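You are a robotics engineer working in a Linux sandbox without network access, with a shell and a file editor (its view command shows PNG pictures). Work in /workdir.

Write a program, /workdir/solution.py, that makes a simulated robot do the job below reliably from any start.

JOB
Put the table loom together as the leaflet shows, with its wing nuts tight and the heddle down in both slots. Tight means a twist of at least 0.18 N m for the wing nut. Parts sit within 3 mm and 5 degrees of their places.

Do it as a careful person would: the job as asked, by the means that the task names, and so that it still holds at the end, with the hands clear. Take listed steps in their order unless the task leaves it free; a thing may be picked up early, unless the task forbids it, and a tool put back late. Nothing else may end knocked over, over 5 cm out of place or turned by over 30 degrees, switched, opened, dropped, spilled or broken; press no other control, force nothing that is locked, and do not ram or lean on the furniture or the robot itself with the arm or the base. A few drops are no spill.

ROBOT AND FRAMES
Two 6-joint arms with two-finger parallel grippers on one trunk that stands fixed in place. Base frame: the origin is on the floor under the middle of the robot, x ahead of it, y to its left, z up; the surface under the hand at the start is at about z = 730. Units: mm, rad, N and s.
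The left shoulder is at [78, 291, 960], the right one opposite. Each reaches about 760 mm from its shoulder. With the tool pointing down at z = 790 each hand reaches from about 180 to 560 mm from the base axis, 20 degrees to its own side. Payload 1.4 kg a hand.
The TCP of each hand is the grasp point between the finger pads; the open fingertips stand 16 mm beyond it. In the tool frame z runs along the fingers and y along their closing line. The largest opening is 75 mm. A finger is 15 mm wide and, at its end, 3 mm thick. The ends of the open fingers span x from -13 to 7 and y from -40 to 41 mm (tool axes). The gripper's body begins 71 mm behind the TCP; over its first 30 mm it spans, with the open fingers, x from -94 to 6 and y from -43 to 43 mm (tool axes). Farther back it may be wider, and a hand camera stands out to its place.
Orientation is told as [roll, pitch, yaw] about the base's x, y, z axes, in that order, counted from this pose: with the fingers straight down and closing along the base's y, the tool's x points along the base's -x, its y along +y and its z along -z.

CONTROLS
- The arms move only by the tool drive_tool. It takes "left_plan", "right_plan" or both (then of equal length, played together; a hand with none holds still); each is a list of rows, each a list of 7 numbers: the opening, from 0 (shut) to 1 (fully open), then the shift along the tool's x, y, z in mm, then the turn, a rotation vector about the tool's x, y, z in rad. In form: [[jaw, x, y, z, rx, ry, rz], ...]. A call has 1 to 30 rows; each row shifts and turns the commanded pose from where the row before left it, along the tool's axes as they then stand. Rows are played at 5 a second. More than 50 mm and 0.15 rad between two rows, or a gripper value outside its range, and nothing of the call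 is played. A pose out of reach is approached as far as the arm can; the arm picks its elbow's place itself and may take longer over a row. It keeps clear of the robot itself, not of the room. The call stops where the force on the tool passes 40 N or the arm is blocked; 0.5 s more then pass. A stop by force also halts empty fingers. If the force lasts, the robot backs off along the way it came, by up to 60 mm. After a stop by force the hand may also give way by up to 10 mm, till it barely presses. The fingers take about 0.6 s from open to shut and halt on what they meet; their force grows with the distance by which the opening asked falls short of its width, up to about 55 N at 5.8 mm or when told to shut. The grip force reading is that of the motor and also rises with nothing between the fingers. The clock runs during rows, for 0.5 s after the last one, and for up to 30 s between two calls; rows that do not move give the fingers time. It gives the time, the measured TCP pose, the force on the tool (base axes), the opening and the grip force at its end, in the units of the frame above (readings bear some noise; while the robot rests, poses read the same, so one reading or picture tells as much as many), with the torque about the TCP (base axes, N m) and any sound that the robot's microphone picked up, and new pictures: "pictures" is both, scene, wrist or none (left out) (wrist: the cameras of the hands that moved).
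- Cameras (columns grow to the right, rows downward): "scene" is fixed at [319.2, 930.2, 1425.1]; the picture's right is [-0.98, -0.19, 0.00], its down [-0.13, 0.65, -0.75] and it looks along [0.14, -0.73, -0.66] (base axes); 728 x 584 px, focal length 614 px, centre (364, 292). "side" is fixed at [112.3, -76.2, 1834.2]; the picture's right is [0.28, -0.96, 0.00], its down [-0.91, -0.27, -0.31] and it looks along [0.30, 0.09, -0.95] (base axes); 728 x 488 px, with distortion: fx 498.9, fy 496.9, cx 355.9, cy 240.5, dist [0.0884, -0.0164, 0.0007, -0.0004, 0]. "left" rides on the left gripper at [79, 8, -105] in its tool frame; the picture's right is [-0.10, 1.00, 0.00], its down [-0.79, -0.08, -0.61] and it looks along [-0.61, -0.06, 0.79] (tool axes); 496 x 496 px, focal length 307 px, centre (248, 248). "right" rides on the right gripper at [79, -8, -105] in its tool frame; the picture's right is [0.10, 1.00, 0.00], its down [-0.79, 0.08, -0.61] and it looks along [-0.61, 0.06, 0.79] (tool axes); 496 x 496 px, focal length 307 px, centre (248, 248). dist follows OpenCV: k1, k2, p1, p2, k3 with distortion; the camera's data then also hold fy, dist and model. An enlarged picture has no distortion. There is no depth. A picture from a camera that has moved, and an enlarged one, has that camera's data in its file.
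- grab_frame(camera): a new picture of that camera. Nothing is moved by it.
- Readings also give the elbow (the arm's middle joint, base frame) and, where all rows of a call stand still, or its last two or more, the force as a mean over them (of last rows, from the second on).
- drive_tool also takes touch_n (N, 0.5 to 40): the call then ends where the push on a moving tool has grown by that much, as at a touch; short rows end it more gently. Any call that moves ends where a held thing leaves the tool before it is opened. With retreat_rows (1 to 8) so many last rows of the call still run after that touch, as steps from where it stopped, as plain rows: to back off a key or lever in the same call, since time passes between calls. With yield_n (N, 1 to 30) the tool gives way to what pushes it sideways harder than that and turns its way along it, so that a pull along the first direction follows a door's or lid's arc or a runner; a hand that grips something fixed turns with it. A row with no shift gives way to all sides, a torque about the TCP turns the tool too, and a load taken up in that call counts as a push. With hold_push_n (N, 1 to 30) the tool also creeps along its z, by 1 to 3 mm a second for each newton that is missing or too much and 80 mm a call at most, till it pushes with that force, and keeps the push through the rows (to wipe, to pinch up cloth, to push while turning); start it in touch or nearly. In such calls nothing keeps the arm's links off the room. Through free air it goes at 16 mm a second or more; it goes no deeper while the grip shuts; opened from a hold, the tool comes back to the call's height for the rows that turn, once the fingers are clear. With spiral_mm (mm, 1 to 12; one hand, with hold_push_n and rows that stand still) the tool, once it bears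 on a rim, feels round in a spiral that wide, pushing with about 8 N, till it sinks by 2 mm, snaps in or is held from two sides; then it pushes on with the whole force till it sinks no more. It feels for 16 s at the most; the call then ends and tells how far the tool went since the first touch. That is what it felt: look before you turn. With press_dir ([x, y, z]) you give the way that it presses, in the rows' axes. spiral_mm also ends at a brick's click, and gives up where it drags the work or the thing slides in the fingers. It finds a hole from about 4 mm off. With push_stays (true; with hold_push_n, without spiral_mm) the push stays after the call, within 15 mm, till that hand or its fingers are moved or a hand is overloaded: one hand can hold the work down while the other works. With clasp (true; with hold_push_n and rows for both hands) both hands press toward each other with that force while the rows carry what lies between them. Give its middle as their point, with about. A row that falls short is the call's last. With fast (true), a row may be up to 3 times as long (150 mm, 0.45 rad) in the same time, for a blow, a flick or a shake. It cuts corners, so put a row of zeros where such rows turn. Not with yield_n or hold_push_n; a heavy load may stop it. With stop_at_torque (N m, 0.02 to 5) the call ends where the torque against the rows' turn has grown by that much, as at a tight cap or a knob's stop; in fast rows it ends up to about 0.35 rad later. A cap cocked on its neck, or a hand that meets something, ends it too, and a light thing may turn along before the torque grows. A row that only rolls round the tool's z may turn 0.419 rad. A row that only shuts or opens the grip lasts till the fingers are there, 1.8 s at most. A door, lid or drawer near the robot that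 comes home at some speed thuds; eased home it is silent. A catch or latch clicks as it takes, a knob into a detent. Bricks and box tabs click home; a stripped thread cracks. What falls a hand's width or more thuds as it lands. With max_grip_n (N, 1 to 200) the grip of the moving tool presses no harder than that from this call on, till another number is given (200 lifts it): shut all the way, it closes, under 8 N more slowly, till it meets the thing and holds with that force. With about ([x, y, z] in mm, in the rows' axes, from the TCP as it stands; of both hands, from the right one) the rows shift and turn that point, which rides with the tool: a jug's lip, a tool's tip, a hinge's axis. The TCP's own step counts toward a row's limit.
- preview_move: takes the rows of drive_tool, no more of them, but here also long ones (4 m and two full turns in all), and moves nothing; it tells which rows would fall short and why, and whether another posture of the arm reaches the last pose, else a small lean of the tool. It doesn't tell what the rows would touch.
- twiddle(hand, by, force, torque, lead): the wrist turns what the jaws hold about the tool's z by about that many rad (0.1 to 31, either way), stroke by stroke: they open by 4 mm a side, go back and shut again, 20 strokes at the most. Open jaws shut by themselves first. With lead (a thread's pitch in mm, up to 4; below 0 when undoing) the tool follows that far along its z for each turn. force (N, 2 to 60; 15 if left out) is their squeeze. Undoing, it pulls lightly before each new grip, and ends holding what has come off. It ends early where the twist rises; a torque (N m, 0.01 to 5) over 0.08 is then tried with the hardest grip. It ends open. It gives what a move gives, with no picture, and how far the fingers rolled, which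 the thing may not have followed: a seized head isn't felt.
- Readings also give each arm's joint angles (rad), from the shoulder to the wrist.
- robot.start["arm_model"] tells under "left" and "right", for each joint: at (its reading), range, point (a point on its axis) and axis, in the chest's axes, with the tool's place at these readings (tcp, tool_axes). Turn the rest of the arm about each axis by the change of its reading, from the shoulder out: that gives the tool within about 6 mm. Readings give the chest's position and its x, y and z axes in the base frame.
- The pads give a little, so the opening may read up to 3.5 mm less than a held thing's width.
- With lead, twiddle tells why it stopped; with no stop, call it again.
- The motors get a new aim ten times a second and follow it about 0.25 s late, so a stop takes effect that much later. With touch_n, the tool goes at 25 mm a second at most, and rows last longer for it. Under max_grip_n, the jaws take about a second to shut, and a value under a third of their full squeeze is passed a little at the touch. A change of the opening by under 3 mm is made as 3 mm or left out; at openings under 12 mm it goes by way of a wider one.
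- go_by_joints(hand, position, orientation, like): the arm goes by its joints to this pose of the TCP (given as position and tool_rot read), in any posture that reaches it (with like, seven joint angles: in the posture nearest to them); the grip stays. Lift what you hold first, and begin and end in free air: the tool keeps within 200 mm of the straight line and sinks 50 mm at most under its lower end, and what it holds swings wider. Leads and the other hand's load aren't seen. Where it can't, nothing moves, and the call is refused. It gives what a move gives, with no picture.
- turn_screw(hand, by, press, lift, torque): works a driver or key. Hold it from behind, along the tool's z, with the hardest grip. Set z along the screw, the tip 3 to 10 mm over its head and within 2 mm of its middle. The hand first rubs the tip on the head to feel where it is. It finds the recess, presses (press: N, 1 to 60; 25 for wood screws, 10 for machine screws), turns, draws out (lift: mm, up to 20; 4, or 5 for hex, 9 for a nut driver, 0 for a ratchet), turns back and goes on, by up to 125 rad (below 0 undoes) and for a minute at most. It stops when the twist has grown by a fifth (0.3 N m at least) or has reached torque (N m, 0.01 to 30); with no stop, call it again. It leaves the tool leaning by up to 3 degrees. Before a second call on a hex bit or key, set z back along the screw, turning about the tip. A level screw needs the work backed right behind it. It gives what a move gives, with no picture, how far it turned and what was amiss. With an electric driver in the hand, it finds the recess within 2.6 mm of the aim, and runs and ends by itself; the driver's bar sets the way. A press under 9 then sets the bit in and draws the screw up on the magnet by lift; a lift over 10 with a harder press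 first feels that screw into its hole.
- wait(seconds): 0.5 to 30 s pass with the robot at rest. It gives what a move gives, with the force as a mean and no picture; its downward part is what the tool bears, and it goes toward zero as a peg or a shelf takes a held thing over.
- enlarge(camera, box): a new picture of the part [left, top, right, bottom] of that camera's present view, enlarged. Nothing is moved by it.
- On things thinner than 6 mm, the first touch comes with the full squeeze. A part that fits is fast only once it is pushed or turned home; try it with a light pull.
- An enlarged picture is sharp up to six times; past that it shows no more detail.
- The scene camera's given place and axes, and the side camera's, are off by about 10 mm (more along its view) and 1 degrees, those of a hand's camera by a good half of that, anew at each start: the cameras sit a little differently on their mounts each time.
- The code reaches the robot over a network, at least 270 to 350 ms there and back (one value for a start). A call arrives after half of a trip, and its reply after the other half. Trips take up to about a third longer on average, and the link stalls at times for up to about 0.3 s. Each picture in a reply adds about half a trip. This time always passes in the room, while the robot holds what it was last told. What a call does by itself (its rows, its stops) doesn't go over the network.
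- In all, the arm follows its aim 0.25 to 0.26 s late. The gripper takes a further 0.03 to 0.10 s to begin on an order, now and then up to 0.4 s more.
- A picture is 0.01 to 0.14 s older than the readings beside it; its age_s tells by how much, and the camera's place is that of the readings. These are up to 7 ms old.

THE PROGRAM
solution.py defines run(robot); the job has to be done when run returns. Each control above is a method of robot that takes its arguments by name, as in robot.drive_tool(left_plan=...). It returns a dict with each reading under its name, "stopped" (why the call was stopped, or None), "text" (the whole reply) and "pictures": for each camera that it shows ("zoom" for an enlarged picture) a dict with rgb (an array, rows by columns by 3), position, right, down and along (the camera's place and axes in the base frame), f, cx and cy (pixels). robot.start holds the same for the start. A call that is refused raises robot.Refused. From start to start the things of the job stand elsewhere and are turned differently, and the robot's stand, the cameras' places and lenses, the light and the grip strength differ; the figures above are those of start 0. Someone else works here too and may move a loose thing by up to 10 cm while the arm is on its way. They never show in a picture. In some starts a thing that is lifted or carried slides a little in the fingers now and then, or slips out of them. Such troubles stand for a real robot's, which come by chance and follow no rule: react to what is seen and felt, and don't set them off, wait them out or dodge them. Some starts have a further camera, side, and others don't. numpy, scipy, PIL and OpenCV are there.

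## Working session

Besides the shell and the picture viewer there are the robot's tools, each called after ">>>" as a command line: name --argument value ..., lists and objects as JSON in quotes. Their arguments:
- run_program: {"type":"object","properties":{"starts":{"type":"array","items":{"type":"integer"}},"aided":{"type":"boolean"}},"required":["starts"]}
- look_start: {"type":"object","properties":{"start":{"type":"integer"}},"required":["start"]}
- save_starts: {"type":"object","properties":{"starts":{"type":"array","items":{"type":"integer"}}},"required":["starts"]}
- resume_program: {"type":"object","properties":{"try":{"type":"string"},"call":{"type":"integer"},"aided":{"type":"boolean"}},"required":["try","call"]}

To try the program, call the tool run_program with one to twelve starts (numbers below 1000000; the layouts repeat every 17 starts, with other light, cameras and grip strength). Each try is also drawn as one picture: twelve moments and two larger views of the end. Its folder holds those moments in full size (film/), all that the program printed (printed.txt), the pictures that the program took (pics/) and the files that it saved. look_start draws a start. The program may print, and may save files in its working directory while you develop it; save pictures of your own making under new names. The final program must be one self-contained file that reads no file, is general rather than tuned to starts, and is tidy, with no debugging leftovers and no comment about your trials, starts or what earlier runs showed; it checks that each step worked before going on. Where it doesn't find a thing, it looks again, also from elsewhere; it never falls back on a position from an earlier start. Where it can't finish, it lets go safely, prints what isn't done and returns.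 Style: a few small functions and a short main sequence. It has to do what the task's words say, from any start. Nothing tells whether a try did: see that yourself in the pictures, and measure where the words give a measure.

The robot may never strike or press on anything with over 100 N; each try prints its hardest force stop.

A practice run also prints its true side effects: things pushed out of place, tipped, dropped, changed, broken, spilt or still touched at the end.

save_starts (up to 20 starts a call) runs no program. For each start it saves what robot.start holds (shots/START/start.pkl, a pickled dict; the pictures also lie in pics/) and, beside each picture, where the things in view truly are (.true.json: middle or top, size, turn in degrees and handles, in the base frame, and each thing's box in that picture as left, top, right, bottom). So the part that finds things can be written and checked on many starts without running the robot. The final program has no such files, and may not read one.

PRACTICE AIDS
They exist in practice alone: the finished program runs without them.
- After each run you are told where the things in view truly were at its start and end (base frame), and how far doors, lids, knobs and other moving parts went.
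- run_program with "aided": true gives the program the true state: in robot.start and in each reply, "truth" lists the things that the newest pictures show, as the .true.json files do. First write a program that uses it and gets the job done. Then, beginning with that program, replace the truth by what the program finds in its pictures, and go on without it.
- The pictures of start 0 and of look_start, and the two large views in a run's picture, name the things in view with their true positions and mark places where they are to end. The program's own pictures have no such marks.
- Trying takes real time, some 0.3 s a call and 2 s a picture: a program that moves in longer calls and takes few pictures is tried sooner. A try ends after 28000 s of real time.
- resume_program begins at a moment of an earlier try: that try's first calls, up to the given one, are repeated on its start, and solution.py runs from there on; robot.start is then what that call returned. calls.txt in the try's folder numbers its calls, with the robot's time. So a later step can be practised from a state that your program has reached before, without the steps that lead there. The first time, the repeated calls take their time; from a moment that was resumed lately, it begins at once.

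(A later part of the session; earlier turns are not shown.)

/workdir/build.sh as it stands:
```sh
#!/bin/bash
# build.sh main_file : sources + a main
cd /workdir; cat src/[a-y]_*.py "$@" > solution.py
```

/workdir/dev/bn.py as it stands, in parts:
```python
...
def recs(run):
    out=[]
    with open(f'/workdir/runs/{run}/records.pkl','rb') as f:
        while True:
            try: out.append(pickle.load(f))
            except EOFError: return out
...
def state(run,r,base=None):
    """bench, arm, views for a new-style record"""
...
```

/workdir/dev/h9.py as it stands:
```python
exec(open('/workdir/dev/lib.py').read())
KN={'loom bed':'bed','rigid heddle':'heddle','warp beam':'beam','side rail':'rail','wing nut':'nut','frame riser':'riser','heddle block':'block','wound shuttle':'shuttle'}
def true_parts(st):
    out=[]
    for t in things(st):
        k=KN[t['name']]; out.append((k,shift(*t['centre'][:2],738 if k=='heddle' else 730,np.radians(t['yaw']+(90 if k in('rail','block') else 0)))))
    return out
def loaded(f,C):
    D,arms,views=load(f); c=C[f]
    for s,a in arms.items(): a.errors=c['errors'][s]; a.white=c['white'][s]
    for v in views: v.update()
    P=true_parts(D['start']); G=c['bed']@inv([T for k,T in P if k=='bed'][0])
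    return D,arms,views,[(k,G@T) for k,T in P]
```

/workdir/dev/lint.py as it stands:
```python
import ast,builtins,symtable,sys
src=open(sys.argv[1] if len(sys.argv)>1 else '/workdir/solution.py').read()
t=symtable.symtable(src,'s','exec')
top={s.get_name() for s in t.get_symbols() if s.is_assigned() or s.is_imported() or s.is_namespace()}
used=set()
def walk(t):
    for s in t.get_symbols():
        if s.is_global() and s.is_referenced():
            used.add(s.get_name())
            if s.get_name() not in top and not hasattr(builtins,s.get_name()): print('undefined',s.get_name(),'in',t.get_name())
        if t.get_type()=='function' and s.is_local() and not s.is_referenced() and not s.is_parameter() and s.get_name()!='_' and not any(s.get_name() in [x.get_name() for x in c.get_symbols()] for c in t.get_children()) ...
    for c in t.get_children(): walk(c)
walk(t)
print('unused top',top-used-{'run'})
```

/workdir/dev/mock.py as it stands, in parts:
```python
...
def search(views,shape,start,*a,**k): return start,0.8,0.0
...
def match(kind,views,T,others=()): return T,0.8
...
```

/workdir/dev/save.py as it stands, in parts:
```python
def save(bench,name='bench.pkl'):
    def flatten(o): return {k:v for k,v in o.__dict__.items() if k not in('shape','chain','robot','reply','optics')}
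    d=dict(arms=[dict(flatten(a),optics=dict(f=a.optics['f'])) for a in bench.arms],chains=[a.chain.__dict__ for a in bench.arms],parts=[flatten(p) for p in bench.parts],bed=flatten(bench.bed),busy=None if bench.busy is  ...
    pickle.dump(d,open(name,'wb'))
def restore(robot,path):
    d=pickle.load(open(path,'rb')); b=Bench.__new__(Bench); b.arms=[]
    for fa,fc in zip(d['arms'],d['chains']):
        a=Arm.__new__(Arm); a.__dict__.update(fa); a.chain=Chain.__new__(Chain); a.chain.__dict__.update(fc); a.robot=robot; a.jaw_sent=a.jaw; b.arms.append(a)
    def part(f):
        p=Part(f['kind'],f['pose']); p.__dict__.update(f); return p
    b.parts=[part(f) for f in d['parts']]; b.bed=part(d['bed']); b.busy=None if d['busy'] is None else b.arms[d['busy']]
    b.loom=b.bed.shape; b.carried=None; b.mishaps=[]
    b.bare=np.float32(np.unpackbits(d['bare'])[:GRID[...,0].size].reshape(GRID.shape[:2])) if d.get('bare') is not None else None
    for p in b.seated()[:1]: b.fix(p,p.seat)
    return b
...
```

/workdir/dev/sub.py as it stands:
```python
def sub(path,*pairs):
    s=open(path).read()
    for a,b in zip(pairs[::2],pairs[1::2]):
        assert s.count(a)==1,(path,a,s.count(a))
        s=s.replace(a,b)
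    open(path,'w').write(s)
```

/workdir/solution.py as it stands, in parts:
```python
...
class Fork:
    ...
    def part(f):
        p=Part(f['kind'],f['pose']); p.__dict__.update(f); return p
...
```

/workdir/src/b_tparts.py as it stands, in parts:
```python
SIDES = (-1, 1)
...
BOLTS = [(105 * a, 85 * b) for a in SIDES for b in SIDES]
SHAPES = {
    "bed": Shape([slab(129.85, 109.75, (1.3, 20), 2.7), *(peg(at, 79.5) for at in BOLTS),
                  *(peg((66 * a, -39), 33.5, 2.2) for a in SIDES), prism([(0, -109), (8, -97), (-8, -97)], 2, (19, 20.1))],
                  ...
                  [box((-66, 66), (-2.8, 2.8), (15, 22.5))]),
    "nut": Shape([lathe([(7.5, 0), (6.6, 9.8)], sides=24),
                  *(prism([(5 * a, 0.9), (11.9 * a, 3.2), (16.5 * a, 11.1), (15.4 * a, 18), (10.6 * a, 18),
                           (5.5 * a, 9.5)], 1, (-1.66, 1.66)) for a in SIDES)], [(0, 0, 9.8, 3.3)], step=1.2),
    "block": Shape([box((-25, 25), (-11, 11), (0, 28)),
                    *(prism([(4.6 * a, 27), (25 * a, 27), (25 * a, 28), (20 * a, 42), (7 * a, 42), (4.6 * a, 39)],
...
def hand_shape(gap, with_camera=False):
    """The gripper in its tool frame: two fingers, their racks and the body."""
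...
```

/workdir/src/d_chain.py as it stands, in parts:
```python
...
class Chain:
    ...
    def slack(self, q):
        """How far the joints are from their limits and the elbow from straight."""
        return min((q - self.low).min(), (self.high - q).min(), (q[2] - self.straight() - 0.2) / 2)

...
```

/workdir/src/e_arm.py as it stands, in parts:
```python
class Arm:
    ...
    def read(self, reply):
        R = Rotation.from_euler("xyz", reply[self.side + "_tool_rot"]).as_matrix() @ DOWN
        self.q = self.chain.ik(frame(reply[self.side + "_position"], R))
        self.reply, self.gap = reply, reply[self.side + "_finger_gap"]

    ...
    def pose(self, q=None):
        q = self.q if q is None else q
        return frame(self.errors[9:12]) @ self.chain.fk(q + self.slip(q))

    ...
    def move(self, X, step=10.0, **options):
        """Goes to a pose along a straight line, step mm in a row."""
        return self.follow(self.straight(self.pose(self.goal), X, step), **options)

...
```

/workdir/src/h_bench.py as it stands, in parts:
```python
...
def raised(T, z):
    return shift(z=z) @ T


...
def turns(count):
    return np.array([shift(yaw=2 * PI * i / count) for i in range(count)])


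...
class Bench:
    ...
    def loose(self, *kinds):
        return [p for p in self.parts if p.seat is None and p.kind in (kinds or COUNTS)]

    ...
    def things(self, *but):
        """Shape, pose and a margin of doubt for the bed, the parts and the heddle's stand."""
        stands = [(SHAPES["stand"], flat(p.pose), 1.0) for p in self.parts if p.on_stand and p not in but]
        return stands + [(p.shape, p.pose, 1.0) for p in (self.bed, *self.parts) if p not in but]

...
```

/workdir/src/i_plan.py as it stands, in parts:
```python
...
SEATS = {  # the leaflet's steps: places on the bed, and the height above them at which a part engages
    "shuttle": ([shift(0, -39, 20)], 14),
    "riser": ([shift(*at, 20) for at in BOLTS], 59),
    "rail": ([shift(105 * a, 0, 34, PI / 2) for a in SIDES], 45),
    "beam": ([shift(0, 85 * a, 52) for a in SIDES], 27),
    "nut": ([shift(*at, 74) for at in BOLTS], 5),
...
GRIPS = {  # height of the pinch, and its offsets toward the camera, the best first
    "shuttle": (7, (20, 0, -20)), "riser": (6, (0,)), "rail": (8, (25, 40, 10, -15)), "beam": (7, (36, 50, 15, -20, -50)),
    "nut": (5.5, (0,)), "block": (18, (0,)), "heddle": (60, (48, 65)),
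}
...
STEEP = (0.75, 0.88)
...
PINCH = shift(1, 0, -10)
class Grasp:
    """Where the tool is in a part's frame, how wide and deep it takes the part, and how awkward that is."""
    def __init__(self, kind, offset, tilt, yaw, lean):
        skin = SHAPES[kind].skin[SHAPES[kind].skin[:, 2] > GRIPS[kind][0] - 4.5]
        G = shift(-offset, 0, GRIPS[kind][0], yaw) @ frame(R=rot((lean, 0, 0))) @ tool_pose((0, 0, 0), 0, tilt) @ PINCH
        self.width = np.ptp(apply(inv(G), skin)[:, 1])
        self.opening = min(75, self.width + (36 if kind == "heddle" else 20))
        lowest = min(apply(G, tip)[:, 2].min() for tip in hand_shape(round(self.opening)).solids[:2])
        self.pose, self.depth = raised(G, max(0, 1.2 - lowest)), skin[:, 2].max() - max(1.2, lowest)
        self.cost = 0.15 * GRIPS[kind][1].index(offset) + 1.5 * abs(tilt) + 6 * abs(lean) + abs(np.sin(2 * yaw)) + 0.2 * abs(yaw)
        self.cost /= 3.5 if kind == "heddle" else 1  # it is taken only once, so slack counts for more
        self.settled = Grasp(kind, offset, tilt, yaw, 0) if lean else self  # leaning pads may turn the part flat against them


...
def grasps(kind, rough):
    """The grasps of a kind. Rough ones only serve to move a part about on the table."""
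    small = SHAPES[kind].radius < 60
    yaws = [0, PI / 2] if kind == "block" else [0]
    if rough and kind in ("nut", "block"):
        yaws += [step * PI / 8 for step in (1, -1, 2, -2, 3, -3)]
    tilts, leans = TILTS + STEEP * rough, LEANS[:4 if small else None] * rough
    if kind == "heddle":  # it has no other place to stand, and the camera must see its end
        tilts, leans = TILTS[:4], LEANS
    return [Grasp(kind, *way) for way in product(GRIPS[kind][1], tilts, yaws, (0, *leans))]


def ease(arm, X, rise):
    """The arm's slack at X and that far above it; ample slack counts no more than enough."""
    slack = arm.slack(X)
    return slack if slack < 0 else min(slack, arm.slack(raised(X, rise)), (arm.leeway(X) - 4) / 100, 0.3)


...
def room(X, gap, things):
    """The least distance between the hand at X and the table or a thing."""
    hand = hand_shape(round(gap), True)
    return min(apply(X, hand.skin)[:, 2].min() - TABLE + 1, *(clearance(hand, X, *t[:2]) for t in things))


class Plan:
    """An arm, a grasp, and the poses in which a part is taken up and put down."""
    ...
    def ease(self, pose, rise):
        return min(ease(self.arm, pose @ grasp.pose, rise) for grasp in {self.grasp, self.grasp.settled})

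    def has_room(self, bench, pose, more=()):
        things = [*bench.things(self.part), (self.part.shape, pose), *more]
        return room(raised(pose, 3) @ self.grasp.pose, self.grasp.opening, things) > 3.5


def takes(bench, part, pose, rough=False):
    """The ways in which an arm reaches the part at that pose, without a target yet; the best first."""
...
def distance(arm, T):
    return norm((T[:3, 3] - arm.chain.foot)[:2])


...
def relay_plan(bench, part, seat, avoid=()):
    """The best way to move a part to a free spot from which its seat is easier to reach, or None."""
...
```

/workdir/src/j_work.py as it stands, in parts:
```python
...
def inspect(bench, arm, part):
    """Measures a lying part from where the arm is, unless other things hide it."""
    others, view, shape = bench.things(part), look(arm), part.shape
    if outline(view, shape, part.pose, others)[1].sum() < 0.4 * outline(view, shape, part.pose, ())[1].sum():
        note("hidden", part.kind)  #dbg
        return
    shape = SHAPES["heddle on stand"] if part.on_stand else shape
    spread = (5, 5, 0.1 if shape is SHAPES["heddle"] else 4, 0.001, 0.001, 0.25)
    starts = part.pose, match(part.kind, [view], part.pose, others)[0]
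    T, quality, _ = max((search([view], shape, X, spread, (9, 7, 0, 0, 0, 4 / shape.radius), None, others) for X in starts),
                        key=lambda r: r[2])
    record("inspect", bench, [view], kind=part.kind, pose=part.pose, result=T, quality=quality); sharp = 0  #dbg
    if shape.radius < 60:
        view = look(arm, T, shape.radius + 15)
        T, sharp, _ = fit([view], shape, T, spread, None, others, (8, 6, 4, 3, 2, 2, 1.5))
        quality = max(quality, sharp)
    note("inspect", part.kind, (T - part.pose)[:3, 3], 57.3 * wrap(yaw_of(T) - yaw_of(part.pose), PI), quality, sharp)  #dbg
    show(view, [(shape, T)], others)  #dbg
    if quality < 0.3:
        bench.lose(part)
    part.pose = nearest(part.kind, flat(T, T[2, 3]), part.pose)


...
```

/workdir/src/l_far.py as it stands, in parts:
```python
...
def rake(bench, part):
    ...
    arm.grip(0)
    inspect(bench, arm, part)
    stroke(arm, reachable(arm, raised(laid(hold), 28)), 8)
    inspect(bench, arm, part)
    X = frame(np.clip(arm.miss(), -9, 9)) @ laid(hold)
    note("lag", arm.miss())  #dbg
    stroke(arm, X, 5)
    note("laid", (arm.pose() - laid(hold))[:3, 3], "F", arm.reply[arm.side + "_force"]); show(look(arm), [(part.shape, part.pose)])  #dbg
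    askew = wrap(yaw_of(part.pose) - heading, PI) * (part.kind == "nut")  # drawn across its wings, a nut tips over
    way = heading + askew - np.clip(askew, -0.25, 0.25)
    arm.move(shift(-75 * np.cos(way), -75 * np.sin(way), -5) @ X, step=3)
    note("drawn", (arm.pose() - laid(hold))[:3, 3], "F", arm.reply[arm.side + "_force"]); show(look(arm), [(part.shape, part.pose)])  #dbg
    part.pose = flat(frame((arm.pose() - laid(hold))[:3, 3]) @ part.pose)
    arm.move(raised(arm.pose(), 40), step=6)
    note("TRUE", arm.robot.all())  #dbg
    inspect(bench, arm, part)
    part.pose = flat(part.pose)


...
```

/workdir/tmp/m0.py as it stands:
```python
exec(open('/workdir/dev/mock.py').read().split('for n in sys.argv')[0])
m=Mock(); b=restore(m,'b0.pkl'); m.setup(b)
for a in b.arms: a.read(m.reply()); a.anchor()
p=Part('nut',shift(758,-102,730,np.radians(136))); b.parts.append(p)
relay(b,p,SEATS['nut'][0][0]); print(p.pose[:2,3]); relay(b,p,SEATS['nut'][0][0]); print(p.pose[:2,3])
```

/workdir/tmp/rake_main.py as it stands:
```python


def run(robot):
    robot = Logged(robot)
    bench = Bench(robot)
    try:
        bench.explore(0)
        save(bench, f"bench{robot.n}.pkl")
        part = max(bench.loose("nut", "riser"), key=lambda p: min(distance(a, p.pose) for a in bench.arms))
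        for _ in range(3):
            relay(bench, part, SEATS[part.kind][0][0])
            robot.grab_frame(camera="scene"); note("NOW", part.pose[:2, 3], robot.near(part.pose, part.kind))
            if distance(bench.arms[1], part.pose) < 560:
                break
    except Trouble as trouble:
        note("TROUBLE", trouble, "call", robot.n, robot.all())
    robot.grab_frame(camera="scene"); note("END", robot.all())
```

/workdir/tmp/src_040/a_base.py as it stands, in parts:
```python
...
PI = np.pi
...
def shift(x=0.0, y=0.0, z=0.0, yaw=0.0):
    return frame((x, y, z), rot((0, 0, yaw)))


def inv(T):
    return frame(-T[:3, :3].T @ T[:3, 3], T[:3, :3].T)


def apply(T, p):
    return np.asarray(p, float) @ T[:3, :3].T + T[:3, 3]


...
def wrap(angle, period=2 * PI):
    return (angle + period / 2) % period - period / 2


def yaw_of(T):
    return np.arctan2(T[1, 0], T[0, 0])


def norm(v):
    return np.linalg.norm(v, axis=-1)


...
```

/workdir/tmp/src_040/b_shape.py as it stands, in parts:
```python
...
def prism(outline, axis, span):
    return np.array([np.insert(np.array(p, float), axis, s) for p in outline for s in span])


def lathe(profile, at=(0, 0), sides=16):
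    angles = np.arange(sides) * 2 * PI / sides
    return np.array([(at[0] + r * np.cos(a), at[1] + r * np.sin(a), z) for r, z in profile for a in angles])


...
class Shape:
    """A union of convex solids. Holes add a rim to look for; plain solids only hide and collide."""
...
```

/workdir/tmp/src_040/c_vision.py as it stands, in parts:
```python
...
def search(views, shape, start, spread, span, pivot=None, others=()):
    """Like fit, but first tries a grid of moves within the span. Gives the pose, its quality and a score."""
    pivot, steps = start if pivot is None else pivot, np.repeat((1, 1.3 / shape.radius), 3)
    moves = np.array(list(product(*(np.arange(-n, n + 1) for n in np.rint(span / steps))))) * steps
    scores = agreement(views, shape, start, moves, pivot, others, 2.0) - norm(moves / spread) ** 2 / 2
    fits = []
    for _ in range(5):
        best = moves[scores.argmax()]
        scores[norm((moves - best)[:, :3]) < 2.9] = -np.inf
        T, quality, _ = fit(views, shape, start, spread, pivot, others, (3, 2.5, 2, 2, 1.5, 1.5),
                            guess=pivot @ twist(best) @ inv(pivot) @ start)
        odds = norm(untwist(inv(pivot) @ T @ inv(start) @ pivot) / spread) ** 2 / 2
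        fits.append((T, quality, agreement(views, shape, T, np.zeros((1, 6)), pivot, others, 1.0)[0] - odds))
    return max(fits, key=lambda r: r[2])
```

View /workdir/tmp/a.png

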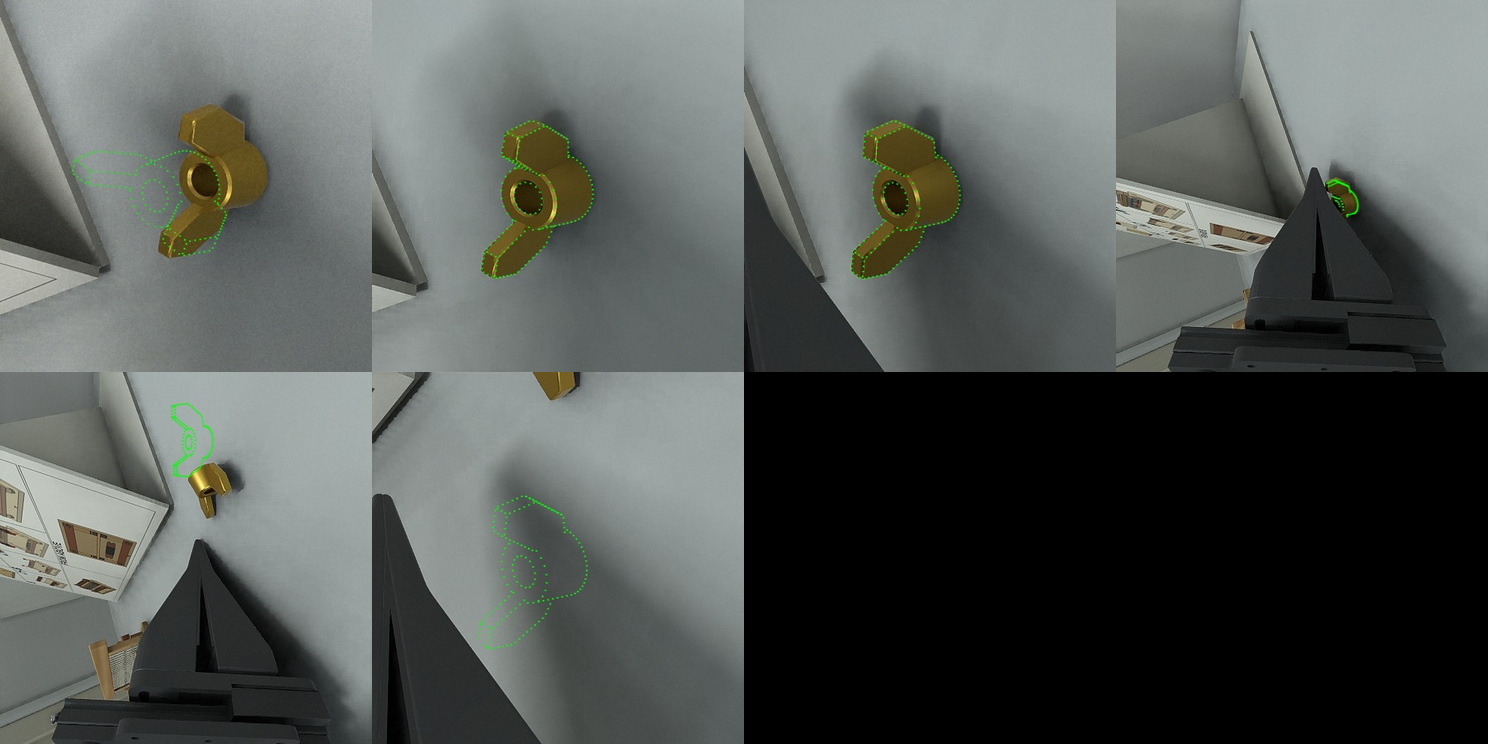

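```bash
cd /workdir; ./build.sh dev/save.py; cat > tmp/rk.py <<'EOF'
exec(open('/workdir/dev/h9.py').read()); exec(open('/workdir/dev/save.py').read())
import glob
for s in (1700,1717,1734,1713):
    b=restore(None,glob.glob(f'runs/042_start{s}/bench*.pkl')[0]); arm=b.arms[1]
    print(s,arm.errors[:6].round(3),arm.errors[6:9].round(4),arm.errors[9:12].round(1))
    if s==1713: break
    p=max(b.loose('nut'),key=lambda p:distance(arm,p.pose)); print(p.pose[:3,3],57.3*yaw_of(p.pose))
    T=shift(755,-102,722,np.radians(136))
    for lean in (0,.15,.3,.45,.6,.75):
        best=[]
        for tilt,yaw,turn,sg in product((.6,.75,.82,.88,.95,1.0),np.arange(-4,4)*PI/8,turns(2),SIDES):
            g=Grasp('nut',0,tilt,yaw,lean*sg); X=T@turn@g.pose
            r=room(raised(X,8),g.opening,[])
            if r>1.5: best.append((round(arm.slack(X),3),tilt,round(yaw,2),sg,round(g.width,1),round(g.depth,1),round(r,1)))
        print('  ',lean,[tuple(map(float,x)) for x in sorted(best)[::-1][:3]])
EOF
python tmp/rk.py
```

```text
1700 [-0.01 -0.02 -0.01 -0.02  0.03  0.1 ] [ 0.01  0.   -0.  ] [-1.8  1.4  4.9]
[ 759.19 -100.41  730.  ] 127.39190022887526Traceback (most recent call last):
  File "/workdir/tmp/rk.py", line 13, in <module>
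    r=room(raised(X,8),g.opening,[])
  File "<string>", line 63, in room
TypeError: 'numpy.float64' object is not iterable
```

```bash
cd /workdir; sed -i 's/g.opening,\[\])/g.opening,[(b.bed.shape,b.bed.pose)])/' tmp/rk.py; python tmp/rk.py
```

```text
1700 [-0.01 -0.02 -0.01 -0.02  0.03  0.1 ] [ 0.01  0.   -0.  ] [-1.8  1.4  4.9]
[ 759.19 -100.41  730.  ] 127.39190022887526
   0 [(-0.1, 0.88, 1.18, 1.0, 31.6, 16.8, 2.3), (-0.1, 0.88, 1.18, -1.0, 31.6, 16.8, 2.3), (-0.1, 0.88, 0.79, 1.0, 25.6, 16.8, 2.3)]
   0.15 [(-0.1, 0.88, 1.18, 1.0, 31.3, 16.8, 2.3), (-0.1, 0.88, 1.18, -1.0, 31.3, 16.8, 2.3), (-0.1, 0.88, 0.79, 1.0, 25.5, 16.8, 2.3)]
   0.3 [(-0.1, 0.88, 1.18, 1.0, 31.2, 16.8, 2.5), (-0.1, 0.88, 1.18, -1.0, 31.2, 16.8, 2.5), (-0.1, 0.88, 0.79, 1.0, 25.7, 16.8, 2.5)]
   0.45 [(0.017, 0.95, -1.57, -1.0, 31.7, 16.8, 2.4), (-0.1, 0.95, 1.18, 1.0, 30.5, 16.8, 2.0), (-0.1, 0.95, 1.18, -1.0, 30.5, 16.8, 2.0)]
   0.6 [(0.127, 0.95, -1.57, -1.0, 30.9, 16.8, 2.7), (0.062, 0.88, 0.39, 1.0, 21.1, 16.8, 2.7), (0.055, 0.88, -1.57, -1.0, 30.9, 16.8, 2.7)]
   0.75 [(0.184, 0.95, -1.57, -1.0, 30.1, 16.8, 2.6), (0.16, 0.88, 0.39, 1.0, 21.6, 16.8, 2.6), (0.145, 0.95, -1.18, -1.0, 29.2, 16.8, 2.6)]
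1717 [ 0.   -0.01  0.   -0.02  0.03  0.12] [0. 0. 0.] [-0.4 -0.3  2.7]
[ 757.48 -105.95  730.  ] -41.07002638828023
   0 [(-0.102, 0.88, 1.18, 1.0, 31.6, 16.8, 2.3), (-0.102, 0.88, 1.18, -1.0, 31.6, 16.8, 2.3), (-0.102, 0.88, 0.79, 1.0, 25.6, 16.8, 2.3)]
   0.15 [(-0.102, 0.88, 1.18, 1.0, 31.3, 16.8, 2.3), (-0.102, 0.88, 1.18, -1.0, 31.3, 16.8, 2.3), (-0.102, 0.88, 0.79, 1.0, 25.5, 16.8, 2.3)]
   0.3 [(-0.102, 0.88, 1.18, 1.0, 31.2, 16.8, 2.5), (-0.102, 0.88, 1.18, -1.0, 31.2, 16.8, 2.5), (-0.102, 0.88, 0.79, 1.0, 25.7, 16.8, 2.5)]
   0.45 [(0.036, 0.95, -1.57, -1.0, 31.7, 16.8, 2.4), (-0.102, 0.95, 1.18, 1.0, 30.5, 16.8, 2.0), (-0.102, 0.95, 1.18, -1.0, 30.5, 16.8, 2.0)]
   0.6 [(0.137, 0.95, -1.57, -1.0, 30.9, 16.8, 2.7), (0.075, 0.88, 0.39, 1.0, 21.1, 16.8, 2.7), (0.069, 0.88, -1.57, -1.0, 30.9, 16.8, 2.7)]
   0.75 [(0.192, 0.95, -1.57, -1.0, 30.1, 16.8, 2.6), (0.169, 0.88, 0.39, 1.0, 21.6, 16.8, 2.6), (0.155, 0.95, -1.18, -1.0, 29.2, 16.8, 2.6)]
1734 [ 0.   -0.   -0.   -0.02  0.03  0.12] [0. 0. 0.] [-0.9 -0.2  4. ]
[ 757.58 -103.7   730.  ] -40.62168037626911
   0 [(-0.1, 0.88, 1.18, 1.0, 31.6, 16.8, 2.3), (-0.1, 0.88, 1.18, -1.0, 31.6, 16.8, 2.3), (-0.1, 0.88, 0.79, 1.0, 25.6, 16.8, 2.3)]
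   0.15 [(-0.1, 0.88, 1.18, 1.0, 31.3, 16.8, 2.3), (-0.1, 0.88, 1.18, -1.0, 31.3, 16.8, 2.3), (-0.1, 0.88, 0.79, 1.0, 25.5, 16.8, 2.3)]
   0.3 [(-0.1, 0.88, 1.18, 1.0, 31.2, 16.8, 2.5), (-0.1, 0.88, 1.18, -1.0, 31.2, 16.8, 2.5), (-0.1, 0.88, 0.79, 1.0, 25.7, 16.8, 2.5)]
   0.45 [(0.033, 0.95, -1.57, -1.0, 31.7, 16.8, 2.4), (-0.1, 0.95, 1.18, 1.0, 30.5, 16.8, 2.0), (-0.1, 0.95, 1.18, -1.0, 30.5, 16.8, 2.0)]
   0.6 [(0.136, 0.95, -1.57, -1.0, 30.9, 16.8, 2.7), (0.074, 0.88, 0.39, 1.0, 21.1, 16.8, 2.7), (0.067, 0.88, -1.57, -1.0, 30.9, 16.8, 2.7)]
   0.75 [(0.191, 0.95, -1.57, -1.0, 30.1, 16.8, 2.6), (0.168, 0.88, 0.39, 1.0, 21.6, 16.8, 2.6), (0.154, 0.95, -1.18, -1.0, 29.2, 16.8, 2.6)]
1713 [-0.01 -0.   -0.01  0.05  0.    0.01] [0. 0. 0.] [11.  -2.7  1. ]
```

```bash
cd /workdir; cat > tmp/rk.py <<'EOF'
exec(open('/workdir/dev/bn.py').read())
import glob
run='042_start1700'
r=[r for r in recs(run) if r['tag']=='inspect'][0]; b,arm,views=state(run,r); part=min(b.loose('nut'),key=lambda p:norm((p.pose-r['pose'])[:3,3])); others=b.things(part); shape=part.shape
spread=(5,5,4,.001,.001,.25)
for name,X in dict(old=part.pose,low=raised(part.pose,-8),high=raised(part.pose,8)).items():
    for st in X,match('nut',views,X,others)[0]:
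        t=time.time(); T,q,sc=search(views,shape,st,spread,(9,7,0,0,0,4/shape.radius),None,others); print(name,(T-part.pose)[:3,3],round(57.3*yaw_of(T)),q,sc,time.time()-t)
for s in (1700,1717):
    b=restore(None,glob.glob(f'runs/042_start{s}/bench*.pkl')[0]); arm=b.arms[1]
    T=shift(755,-102,722,np.radians(136))
    for off in 11,14:
      GRIPS['nut']=(5.5,(0,off))
      for lean in (.15,.3,.45):
        best=[]
        for tilt,yaw,turn,sg in product((.75,.88,.95,1.0),np.arange(-3,4)*PI/8,turns(2),SIDES):
            g=Grasp('nut',off,tilt,yaw,lean*sg); X=T@turn@g.pose
            r=room(raised(X,8),g.opening,[(b.bed.shape,b.bed.pose)])
            if r>1.5: best.append((round(arm.slack(X),3),tilt,round(yaw,2),sg,round(g.width,1),round((g.pose@inv(PINCH))[2,3],1),round(r,1)))
        print('  ',off,lean,[tuple(map(float,x)) for x in sorted(best)[::-1][:3]])
EOF
python tmp/rk.py
```

```text
old [-2.63 -4.66 -3.07] 119 0.13821600725626176 18.19305737417209 0.14301490783691406
old [-3.7  -5.06  0.14] -142 0.17079950972832417 24.369329510069193 0.13917851448059082
low [-2.37 -7.88 -9.33] 123 0.31159968305044516 39.76671218302657 0.13529229164123535
low [ -3.34  -4.68 -15.5 ] 137 0.7361619185791981 99.00247068978767 0.14253759384155273
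high [-4.13  0.18 10.04] 125 0.12143376187699938 19.91200385720464 0.13769316673278809
high [ 0.26 -4.23 10.68] -149 0.15334920445239905 23.653057684909854 0.13765549659729004
   11 0.15 [(-0.1, 0.88, 1.18, 1.0, 31.3, 13.4, 2.3), (-0.1, 0.88, 1.18, -1.0, 31.3, 13.4, 2.3), (-0.1, 0.88, 0.79, 1.0, 25.5, 13.0, 2.3)]
   11 0.3 [(-0.1, 0.88, 1.18, 1.0, 31.2, 17.2, 2.5), (-0.1, 0.88, 1.18, -1.0, 31.2, 17.2, 2.5), (-0.1, 0.88, 0.79, 1.0, 25.7, 16.5, 2.5)]
   11 0.45 [(-0.1, 0.95, 1.18, 1.0, 30.5, 20.6, 2.0), (-0.1, 0.95, 1.18, -1.0, 30.5, 20.6, 2.0), (-0.1, 0.95, -1.18, 1.0, 30.5, 20.6, 2.0)]
   14 0.15 [(-0.1, 0.88, 1.18, 1.0, 31.3, 13.4, 2.3), (-0.1, 0.88, 1.18, -1.0, 31.3, 13.4, 2.3), (-0.1, 0.88, 0.79, 1.0, 25.5, 13.0, 2.3)]
   14 0.3 [(-0.1, 0.88, 1.18, 1.0, 31.2, 17.2, 2.5), (-0.1, 0.88, 1.18, -1.0, 31.2, 17.2, 2.5), (-0.1, 0.88, 0.79, 1.0, 25.7, 16.5, 2.5)]
   14 0.45 [(-0.042, 0.95, 1.18, -1.0, 30.5, 20.6, 2.0), (-0.1, 0.95, 1.18, 1.0, 30.5, 20.6, 2.0), (-0.1, 0.95, -1.18, 1.0, 30.5, 20.6, 2.0)]
   11 0.15 [(-0.102, 0.88, 1.18, 1.0, 31.3, 13.4, 2.3), (-0.102, 0.88, 1.18, -1.0, 31.3, 13.4, 2.3), (-0.102, 0.88, 0.79, 1.0, 25.5, 13.0, 2.3)]
   11 0.3 [(-0.102, 0.88, 1.18, 1.0, 31.2, 17.2, 2.5), (-0.102, 0.88, 1.18, -1.0, 31.2, 17.2, 2.5), (-0.102, 0.88, 0.79, 1.0, 25.7, 16.5, 2.5)]
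   11 0.45 [(-0.047, 0.95, 1.18, -1.0, 30.5, 20.6, 2.0), (-0.102, 0.95, 1.18, 1.0, 30.5, 20.6, 2.0), (-0.102, 0.95, -1.18, 1.0, 30.5, 20.6, 2.0)]
   14 0.15 [(-0.102, 0.88, 1.18, 1.0, 31.3, 13.4, 2.3), (-0.102, 0.88, 1.18, -1.0, 31.3, 13.4, 2.3), (-0.102, 0.88, 0.79, 1.0, 25.5, 13.0, 2.3)]
   14 0.3 [(-0.102, 0.88, 1.18, 1.0, 31.2, 17.2, 2.5), (-0.102, 0.88, 1.18, -1.0, 31.2, 17.2, 2.5), (-0.102, 0.88, 0.79, 1.0, 25.7, 16.5, 2.5)]
   14 0.45 [(-0.014, 0.95, 1.18, -1.0, 30.5, 20.6, 2.0), (-0.034, 0.88, 0.39, 1.0, 20.1, 18.4, 2.7), (-0.102, 0.95, 1.18, 1.0, 30.5, 20.6, 2.0)]
```

```bash
cd /workdir; cat > tmp/e1.py <<'EOF'
exec(open('dev/sub.py').read())
sub('src/b_tparts.py','''SHAPES = {
''','''WINGS = [prism([(5 * a, 0.9), (11.9 * a, 3.2), (16.5 * a, 11.1), (15.4 * a, 18), (10.6 * a, 18), (5.5 * a, 9.5)],
               1, (-1.66, 1.66)) for a in SIDES]
SHAPES = {
''','''    "nut": Shape([lathe([(7.5, 0), (6.6, 9.8)], sides=24),
                  *(prism([(5 * a, 0.9), (11.9 * a, 3.2), (16.5 * a, 11.1), (15.4 * a, 18), (10.6 * a, 18),
                           (5.5 * a, 9.5)], 1, (-1.66, 1.66)) for a in SIDES)], [(0, 0, 9.8, 3.3)], step=1.2),
''','''    "nut": Shape([lathe([(7.5, 0), (6.6, 9.8)], sides=24), *WINGS], [(0, 0, 9.8, 3.3)], step=1.2),
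    "wing": Shape(WINGS[:1], step=1.2),
''')
sub('src/i_plan.py','''"nut": (5.5, (0,)), "block"''','''"nut": (5.5, (0,)), "wing": (15.5, (14,)), "block"''',
'''self.width + (36 if kind == "heddle" else 20))''','''self.width + {"heddle": 36, "wing": 16}.get(kind, 20))''',
'''        self.settled = Grasp(kind, offset, tilt, yaw, 0) if lean else self  # leaning pads may turn the part flat against them
''','''        self.settled = self  # leaning pads may turn the part flat against them
        if lean and kind != "wing":
            self.settled = Grasp(kind, offset, tilt, yaw, 0)
''',
'''    return [Grasp(kind, *way) for way in product(GRIPS[kind][1], tilts, yaws, (0, *leans))]
''','''    found = [Grasp(kind, *way) for way in product(GRIPS[kind][1], tilts, yaws, (0, *leans))]
    if rough and kind == "nut":  # the pads lie along the slanting edges of the nearer wing, which reaches farthest
        found += [Grasp("wing", 14, tilt, side * PI / 2, -0.52 * side) for tilt, side in product((*STEEP, 0.95, 1.0), SIDES)]
    return found
''')
sub('src/l_far.py','''    askew = wrap(yaw_of(part.pose) - heading, PI) * (part.kind == "nut")  # drawn across its wings, a nut tips over
    way = heading + askew - np.clip(askew, -0.25, 0.25)
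    arm.move(shift(-75 * np.cos(way), -75 * np.sin(way), -5) @ X, step=3)
''','''    arm.move(shift(-75 * np.cos(heading), -75 * np.sin(heading), -5) @ X, step=3)
''')
sub('src/j_work.py','''    starts = part.pose, match(part.kind, [view], part.pose, others)[0]
    T, quality, _ = max((search([view], shape, X, spread, (9, 7, 0, 0, 0, 4 / shape.radius), None, others) for X in starts),
                        key=lambda r: r[2])
''','''    fits = []
    for guess in (raised(part.pose, z) for z in (0, -10, 10)):  # at full stretch the arm's height is less sure
        fits += [search([view], shape, X, spread, (9, 7, 0, 0, 0, 4 / shape.radius), None, others)
                 for X in (guess, match(part.kind, [view], guess, others)[0])]
        T, quality, _ = max(fits, key=lambda r: r[2])
        if quality > 0.5 or distance(arm, part.pose) < 560:
            break
''')
EOF
python tmp/e1.py; ./build.sh dev/save.py; cat > tmp/rk.py <<'EOF'
exec(open('/workdir/dev/h9.py').read()); exec(open('/workdir/dev/save.py').read())
import glob
for s in (1700,1717,1734):
    b=restore(None,glob.glob(f'runs/042_start{s}/bench*.pkl')[0]); arm=b.arms[1]
    for p in b.parts: p.on_stand=p.kind=='heddle'
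    p=max(b.loose('nut'),key=lambda p:distance(arm,p.pose))
    for t in takes(b,p,p.pose,True):
        g=t.grasp; X=t.source@g.pose; H=hand_shape(round(g.opening),True)
        print(s,round(t.cost,2),g.pose[:3,2],'slack',round(arm.slack(X),3),round(arm.slack(shift(-3,0,-12)@X),3),round(g.width,1),g.opening,(g.pose@inv(PINCH))[:3,3],'low',[round(apply(g.pose,x)[:,2].min()) for x in H.solids[::2]],t.has_room(b,t.source))
    pl=relay_plan(b,p,SEATS['nut'][0][0]); print(pl and (pl.cost,pl.target[:3,3],pl.grasp.pose[:3,2]))
EOF
python tmp/rk.py
```

```text
1700 5.29 [ 0.27  0.84 -0.47] slack 0.123 0.132 8.7 24.713053385025873 [-14.    0.   15.8] low [15, 27, 42, 18, -12] False
1700 5.47 [ 0.29  0.81 -0.5 ] slack 0.065 0.079 8.7 24.713053385025873 [-14.     0.    15.81] low [15, 28, 44, 21, -5] False
None
1717 5.14 [ 0.27  0.84 -0.47] slack 0.178 0.186 8.7 24.713053385025873 [-14.    0.   15.8] low [15, 27, 42, 18, -12] False
1717 5.15 [ 0.29  0.81 -0.5 ] slack 0.146 0.156 8.7 24.713053385025873 [-14.     0.    15.81] low [15, 28, 44, 21, -5] False
1717 5.28 [ 0.32  0.77 -0.55] slack 0.082 0.097 8.7 24.713053385025873 [-14.    0.   15.8] low [15, 30, 47, 24, 5] True
(np.float64(4.976802017321187), array([320.,  20., 730.]), array([ 0.32,  0.77, -0.55]))
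1734 5.16 [ 0.27  0.84 -0.47] slack 0.172 0.18 8.7 24.713053385025873 [-14.    0.   15.8] low [15, 27, 42, 18, -12] False
1734 5.16 [ 0.29  0.81 -0.5 ] slack 0.14 0.15 8.7 24.713053385025873 [-14.     0.    15.81] low [15, 28, 44, 21, -5] False
1734 5.32 [ 0.32  0.77 -0.55] slack 0.073 0.089 8.7 24.713053385025873 [-14.    0.   15.8] low [15, 30, 47, 24, 5] True
(np.float64(5.021600759301152), array([320.,   0., 730.]), array([ 0.32,  0.77, -0.55]))
```

```bash
cd /workdir; cat > tmp/rk.py <<'EOF'
exec(open('/workdir/dev/h9.py').read()); exec(open('/workdir/dev/save.py').read())
import glob
for s in (1700,1717):
    b=restore(None,glob.glob(f'runs/042_start{s}/bench*.pkl')[0]); arm=b.arms[1]
    for p in b.parts: p.on_stand=p.kind=='heddle'
    p=max(b.loose('nut'),key=lambda p:distance(arm,p.pose))
    for lean in .52,.6,.68:
      for dy in -.2,0,.2:
        best=[]
        for tilt,side,turn in product((.88,.9,.92),SIDES,turns(2)):
            g=Grasp('wing',14,tilt,side*PI/2+dy,-lean*side); X=p.pose@turn@g.pose; H=hand_shape(round(g.opening),True)
            low=min(apply(g.pose,x)[:,2].min() for x in H.solids[2:])
            if arm.slack(X)>-0.09: best.append(f'{tilt} sl {arm.slack(X):.2f} low {low:.0f} z {(g.pose@inv(PINCH))[2,3]:.1f} {Plan(arm,p,g,p.pose@turn,None,0).has_room(b,p.pose@turn)} |')
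        print(s,lean,dy,*best)
EOF
python tmp/rk.py
```

```text
1700 0.52 -0.2
1700 0.52 0 0.9 sl -0.05 low 2 z 15.8 True | 0.92 sl 0.01 low -0 z 15.8 True |
1700 0.52 0.2 0.88 sl -0.02 low 5 z 15.8 True | 0.9 sl 0.02 low 2 z 15.8 True | 0.92 sl 0.05 low -0 z 15.8 True |
1700 0.6 -0.2
1700 0.6 0 0.88 sl -0.04 low 4 z 16.5 True | 0.9 sl 0.02 low 2 z 16.5 True | 0.92 sl 0.06 low -1 z 16.5 False |
1700 0.6 0.2 0.88 sl 0.07 low 4 z 16.5 True | 0.9 sl 0.09 low 2 z 16.5 True | 0.92 sl 0.11 low -1 z 16.5 False |
1700 0.68 -0.2
1700 0.68 0 0.88 sl 0.02 low 3 z 17.1 True | 0.9 sl 0.06 low 1 z 17.1 True | 0.92 sl 0.09 low -2 z 17.1 False |
1700 0.68 0.2 0.88 sl 0.12 low 3 z 17.1 True | 0.9 sl 0.14 low 1 z 17.1 True | 0.92 sl 0.15 low -2 z 17.1 False |
1717 0.52 -0.2 0.88 sl 0.04 low 5 z 15.8 True | 0.9 sl 0.07 low 2 z 15.8 True | 0.92 sl 0.10 low -0 z 15.8 True |
1717 0.52 0 0.88 sl 0.08 low 5 z 15.8 True | 0.9 sl 0.10 low 2 z 15.8 True | 0.92 sl 0.12 low -0 z 15.8 True |
1717 0.52 0.2 0.88 sl 0.04 low 5 z 15.8 True | 0.9 sl 0.06 low 2 z 15.8 True | 0.92 sl 0.07 low -0 z 15.8 True |
1717 0.6 -0.2 0.88 sl 0.08 low 4 z 16.5 True | 0.9 sl 0.11 low 2 z 16.5 True | 0.92 sl 0.13 low -1 z 16.5 False |
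1717 0.6 0 0.88 sl 0.14 low 4 z 16.5 True | 0.9 sl 0.15 low 2 z 16.5 True | 0.92 sl 0.17 low -1 z 16.5 False |
1717 0.6 0.2 0.88 sl 0.12 low 4 z 16.5 True | 0.9 sl 0.13 low 2 z 16.5 True | 0.92 sl 0.14 low -1 z 16.5 False |
1717 0.68 -0.2 0.88 sl 0.11 low 3 z 17.1 True | 0.9 sl 0.13 low 1 z 17.1 True | 0.92 sl 0.15 low -2 z 17.1 False |
1717 0.68 0 0.88 sl 0.17 low 3 z 17.1 True | 0.9 sl 0.19 low 1 z 17.1 True | 0.92 sl 0.20 low -2 z 17.1 False |
1717 0.68 0.2 0.88 sl 0.18 low 3 z 17.1 True | 0.9 sl 0.19 low 1 z 17.1 True | 0.92 sl 0.19 low -2 z 17.1 False |
```

```bash
cd /workdir; cat > tmp/e1.py <<'EOF'
exec(open('dev/sub.py').read())
sub('src/i_plan.py','''        found += [Grasp("wing", 14, tilt, side * PI / 2, -0.52 * side) for tilt, side in product((*STEEP, 0.95, 1.0), SIDES)]
''','''        found += [Grasp("wing", 14, tilt, side * PI / 2 + yaw, -side * lean)
                  for tilt, side, yaw, lean in product(STEEP, SIDES, (0, 0.2, -0.2), (0.58, 0.66))]
''','''        self.cost /= 3.5 if kind == "heddle" else 1  # it is taken only once, so slack counts for more
''','''        self.cost = self.cost / 3.5 if kind == "heddle" else 3.5 + abs(lean) if kind == "wing" else self.cost
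''')
s=open('src/i_plan.py').read()
a=s.index('        self.cost = 0.15'); b=s.index('        self.settled = self')
s=s[:a]+'''        self.cost = 0.15 * GRIPS[kind][1].index(offset) + 1.5 * abs(tilt) + 6 * abs(lean) + abs(np.sin(2 * yaw)) + 0.2 * abs(yaw)
        self.cost = {"heddle": self.cost / 3.5, "wing": 3 + self.cost / 5}.get(kind, self.cost)  # these need slack above all
'''+s[b:]
open('src/i_plan.py','w').write(s)
EOF
python tmp/e1.py; ./build.sh dev/save.py; cat > tmp/rk.py <<'EOF'
exec(open('/workdir/dev/h9.py').read()); exec(open('/workdir/dev/save.py').read())
import glob
for s in (1700,1717,1734):
    b=restore(None,glob.glob(f'runs/042_start{s}/bench*.pkl')[0]); arm=b.arms[1]
    for p in b.parts: p.on_stand=p.kind=='heddle'
    p=max(b.loose('nut'),key=lambda p:distance(arm,p.pose))
    t0=time.time(); pl=relay_plan(b,p,SEATS['nut'][0][0]); print(pl and (pl.cost,pl.target[:3,3],pl.grasp.pose[:3,1:3].T.round(2).tolist(),arm.slack(pl.source@pl.grasp.pose),pl.ease(pl.target,25)),time.time()-t0)
EOF
python tmp/rk.py; python dev/lint.py | grep -v "unused local"; sed -i 's/b.loom=b.bed.shape; b.carried=None/[setattr(p,"on_stand",p.kind=="heddle" and abs(p.pose[2,3]-738)<3) for p in b.parts]; b.loom=b.bed.shape; b.carried=None/' dev/save.py;  V=RAKE,laid,drawn,PLAN python tmp/m0.py; ./build.sh dev/save.py tmp/rake_main.py
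```

```text
(np.float64(4.3144280776429005), array([340.,  40., 730.]), [[-0.77, -0.16, -0.61], [0.23, 0.83, -0.5]], np.float64(0.10828183963916868), 0.3) 2.2120087146759033
(np.float64(4.058700521161289), array([340.,  40., 730.]), [[-0.79, 0.0, -0.61], [0.39, 0.77, -0.5]], np.float64(0.16544053277792112), 0.3) 3.4624125957489014
(np.float64(4.0703308372606335), array([340., -60., 730.]), [[-0.79, 0.0, -0.61], [0.39, 0.77, -0.5]], np.float64(0.16086551383965672), 0.3) 3.5316379070281982
unused top {'restore', 'GRASP'}
PLAN nut right [ 758. -102.] [340.  40. 730.] 4.1188318530717964 4.140564084398986 call 0 t 7044.261926412582
[340.28  39.96]
PLAN nut left [340.  40.] [360. 520. 730.] 0.0 -0.2978419764766757 call 21 t 7047.843143463135
[359.7  520.14]
```

```bash
cd /workdir; ls; cat build.sh; cat tmp/rake_main.py; wc -l src/*
```

```text
build.sh
dev
mont.py
pics
runs
shots
solution.py
src
start0
tmp
#!/bin/bash
# build.sh main_file : sources + a main
cd /workdir; cat src/[a-y]_*.py "$@" > solution.py


def run(robot):
    robot = Logged(robot)
    bench = Bench(robot)
    try:
        bench.explore(0)
        save(bench, f"bench{robot.n}.pkl")
        part = max(bench.loose("nut", "riser"), key=lambda p: min(distance(a, p.pose) for a in bench.arms))
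        for _ in range(3):
            relay(bench, part, SEATS[part.kind][0][0])
            robot.grab_frame(camera="scene"); note("NOW", part.pose[:2, 3], robot.near(part.pose, part.kind))
            if distance(bench.arms[1], part.pose) < 560:
                break
    except Trouble as trouble:
        note("TROUBLE", trouble, "call", robot.n, robot.all())
    robot.grab_frame(camera="scene"); note("END", robot.all())
   87 src/a_base.py
   13 src/a_debug.py
  100 src/b_shape.py
   52 src/b_tparts.py
  183 src/c_vision.py
   63 src/d_chain.py
  118 src/e_arm.py
   63 src/f_calib.py
  110 src/g_find.py
  229 src/h_bench.py
  154 src/i_plan.py
  323 src/j_work.py
  112 src/k_nuts.py
  110 src/l_far.py
   76 src/m_main.py
 1793 total
```

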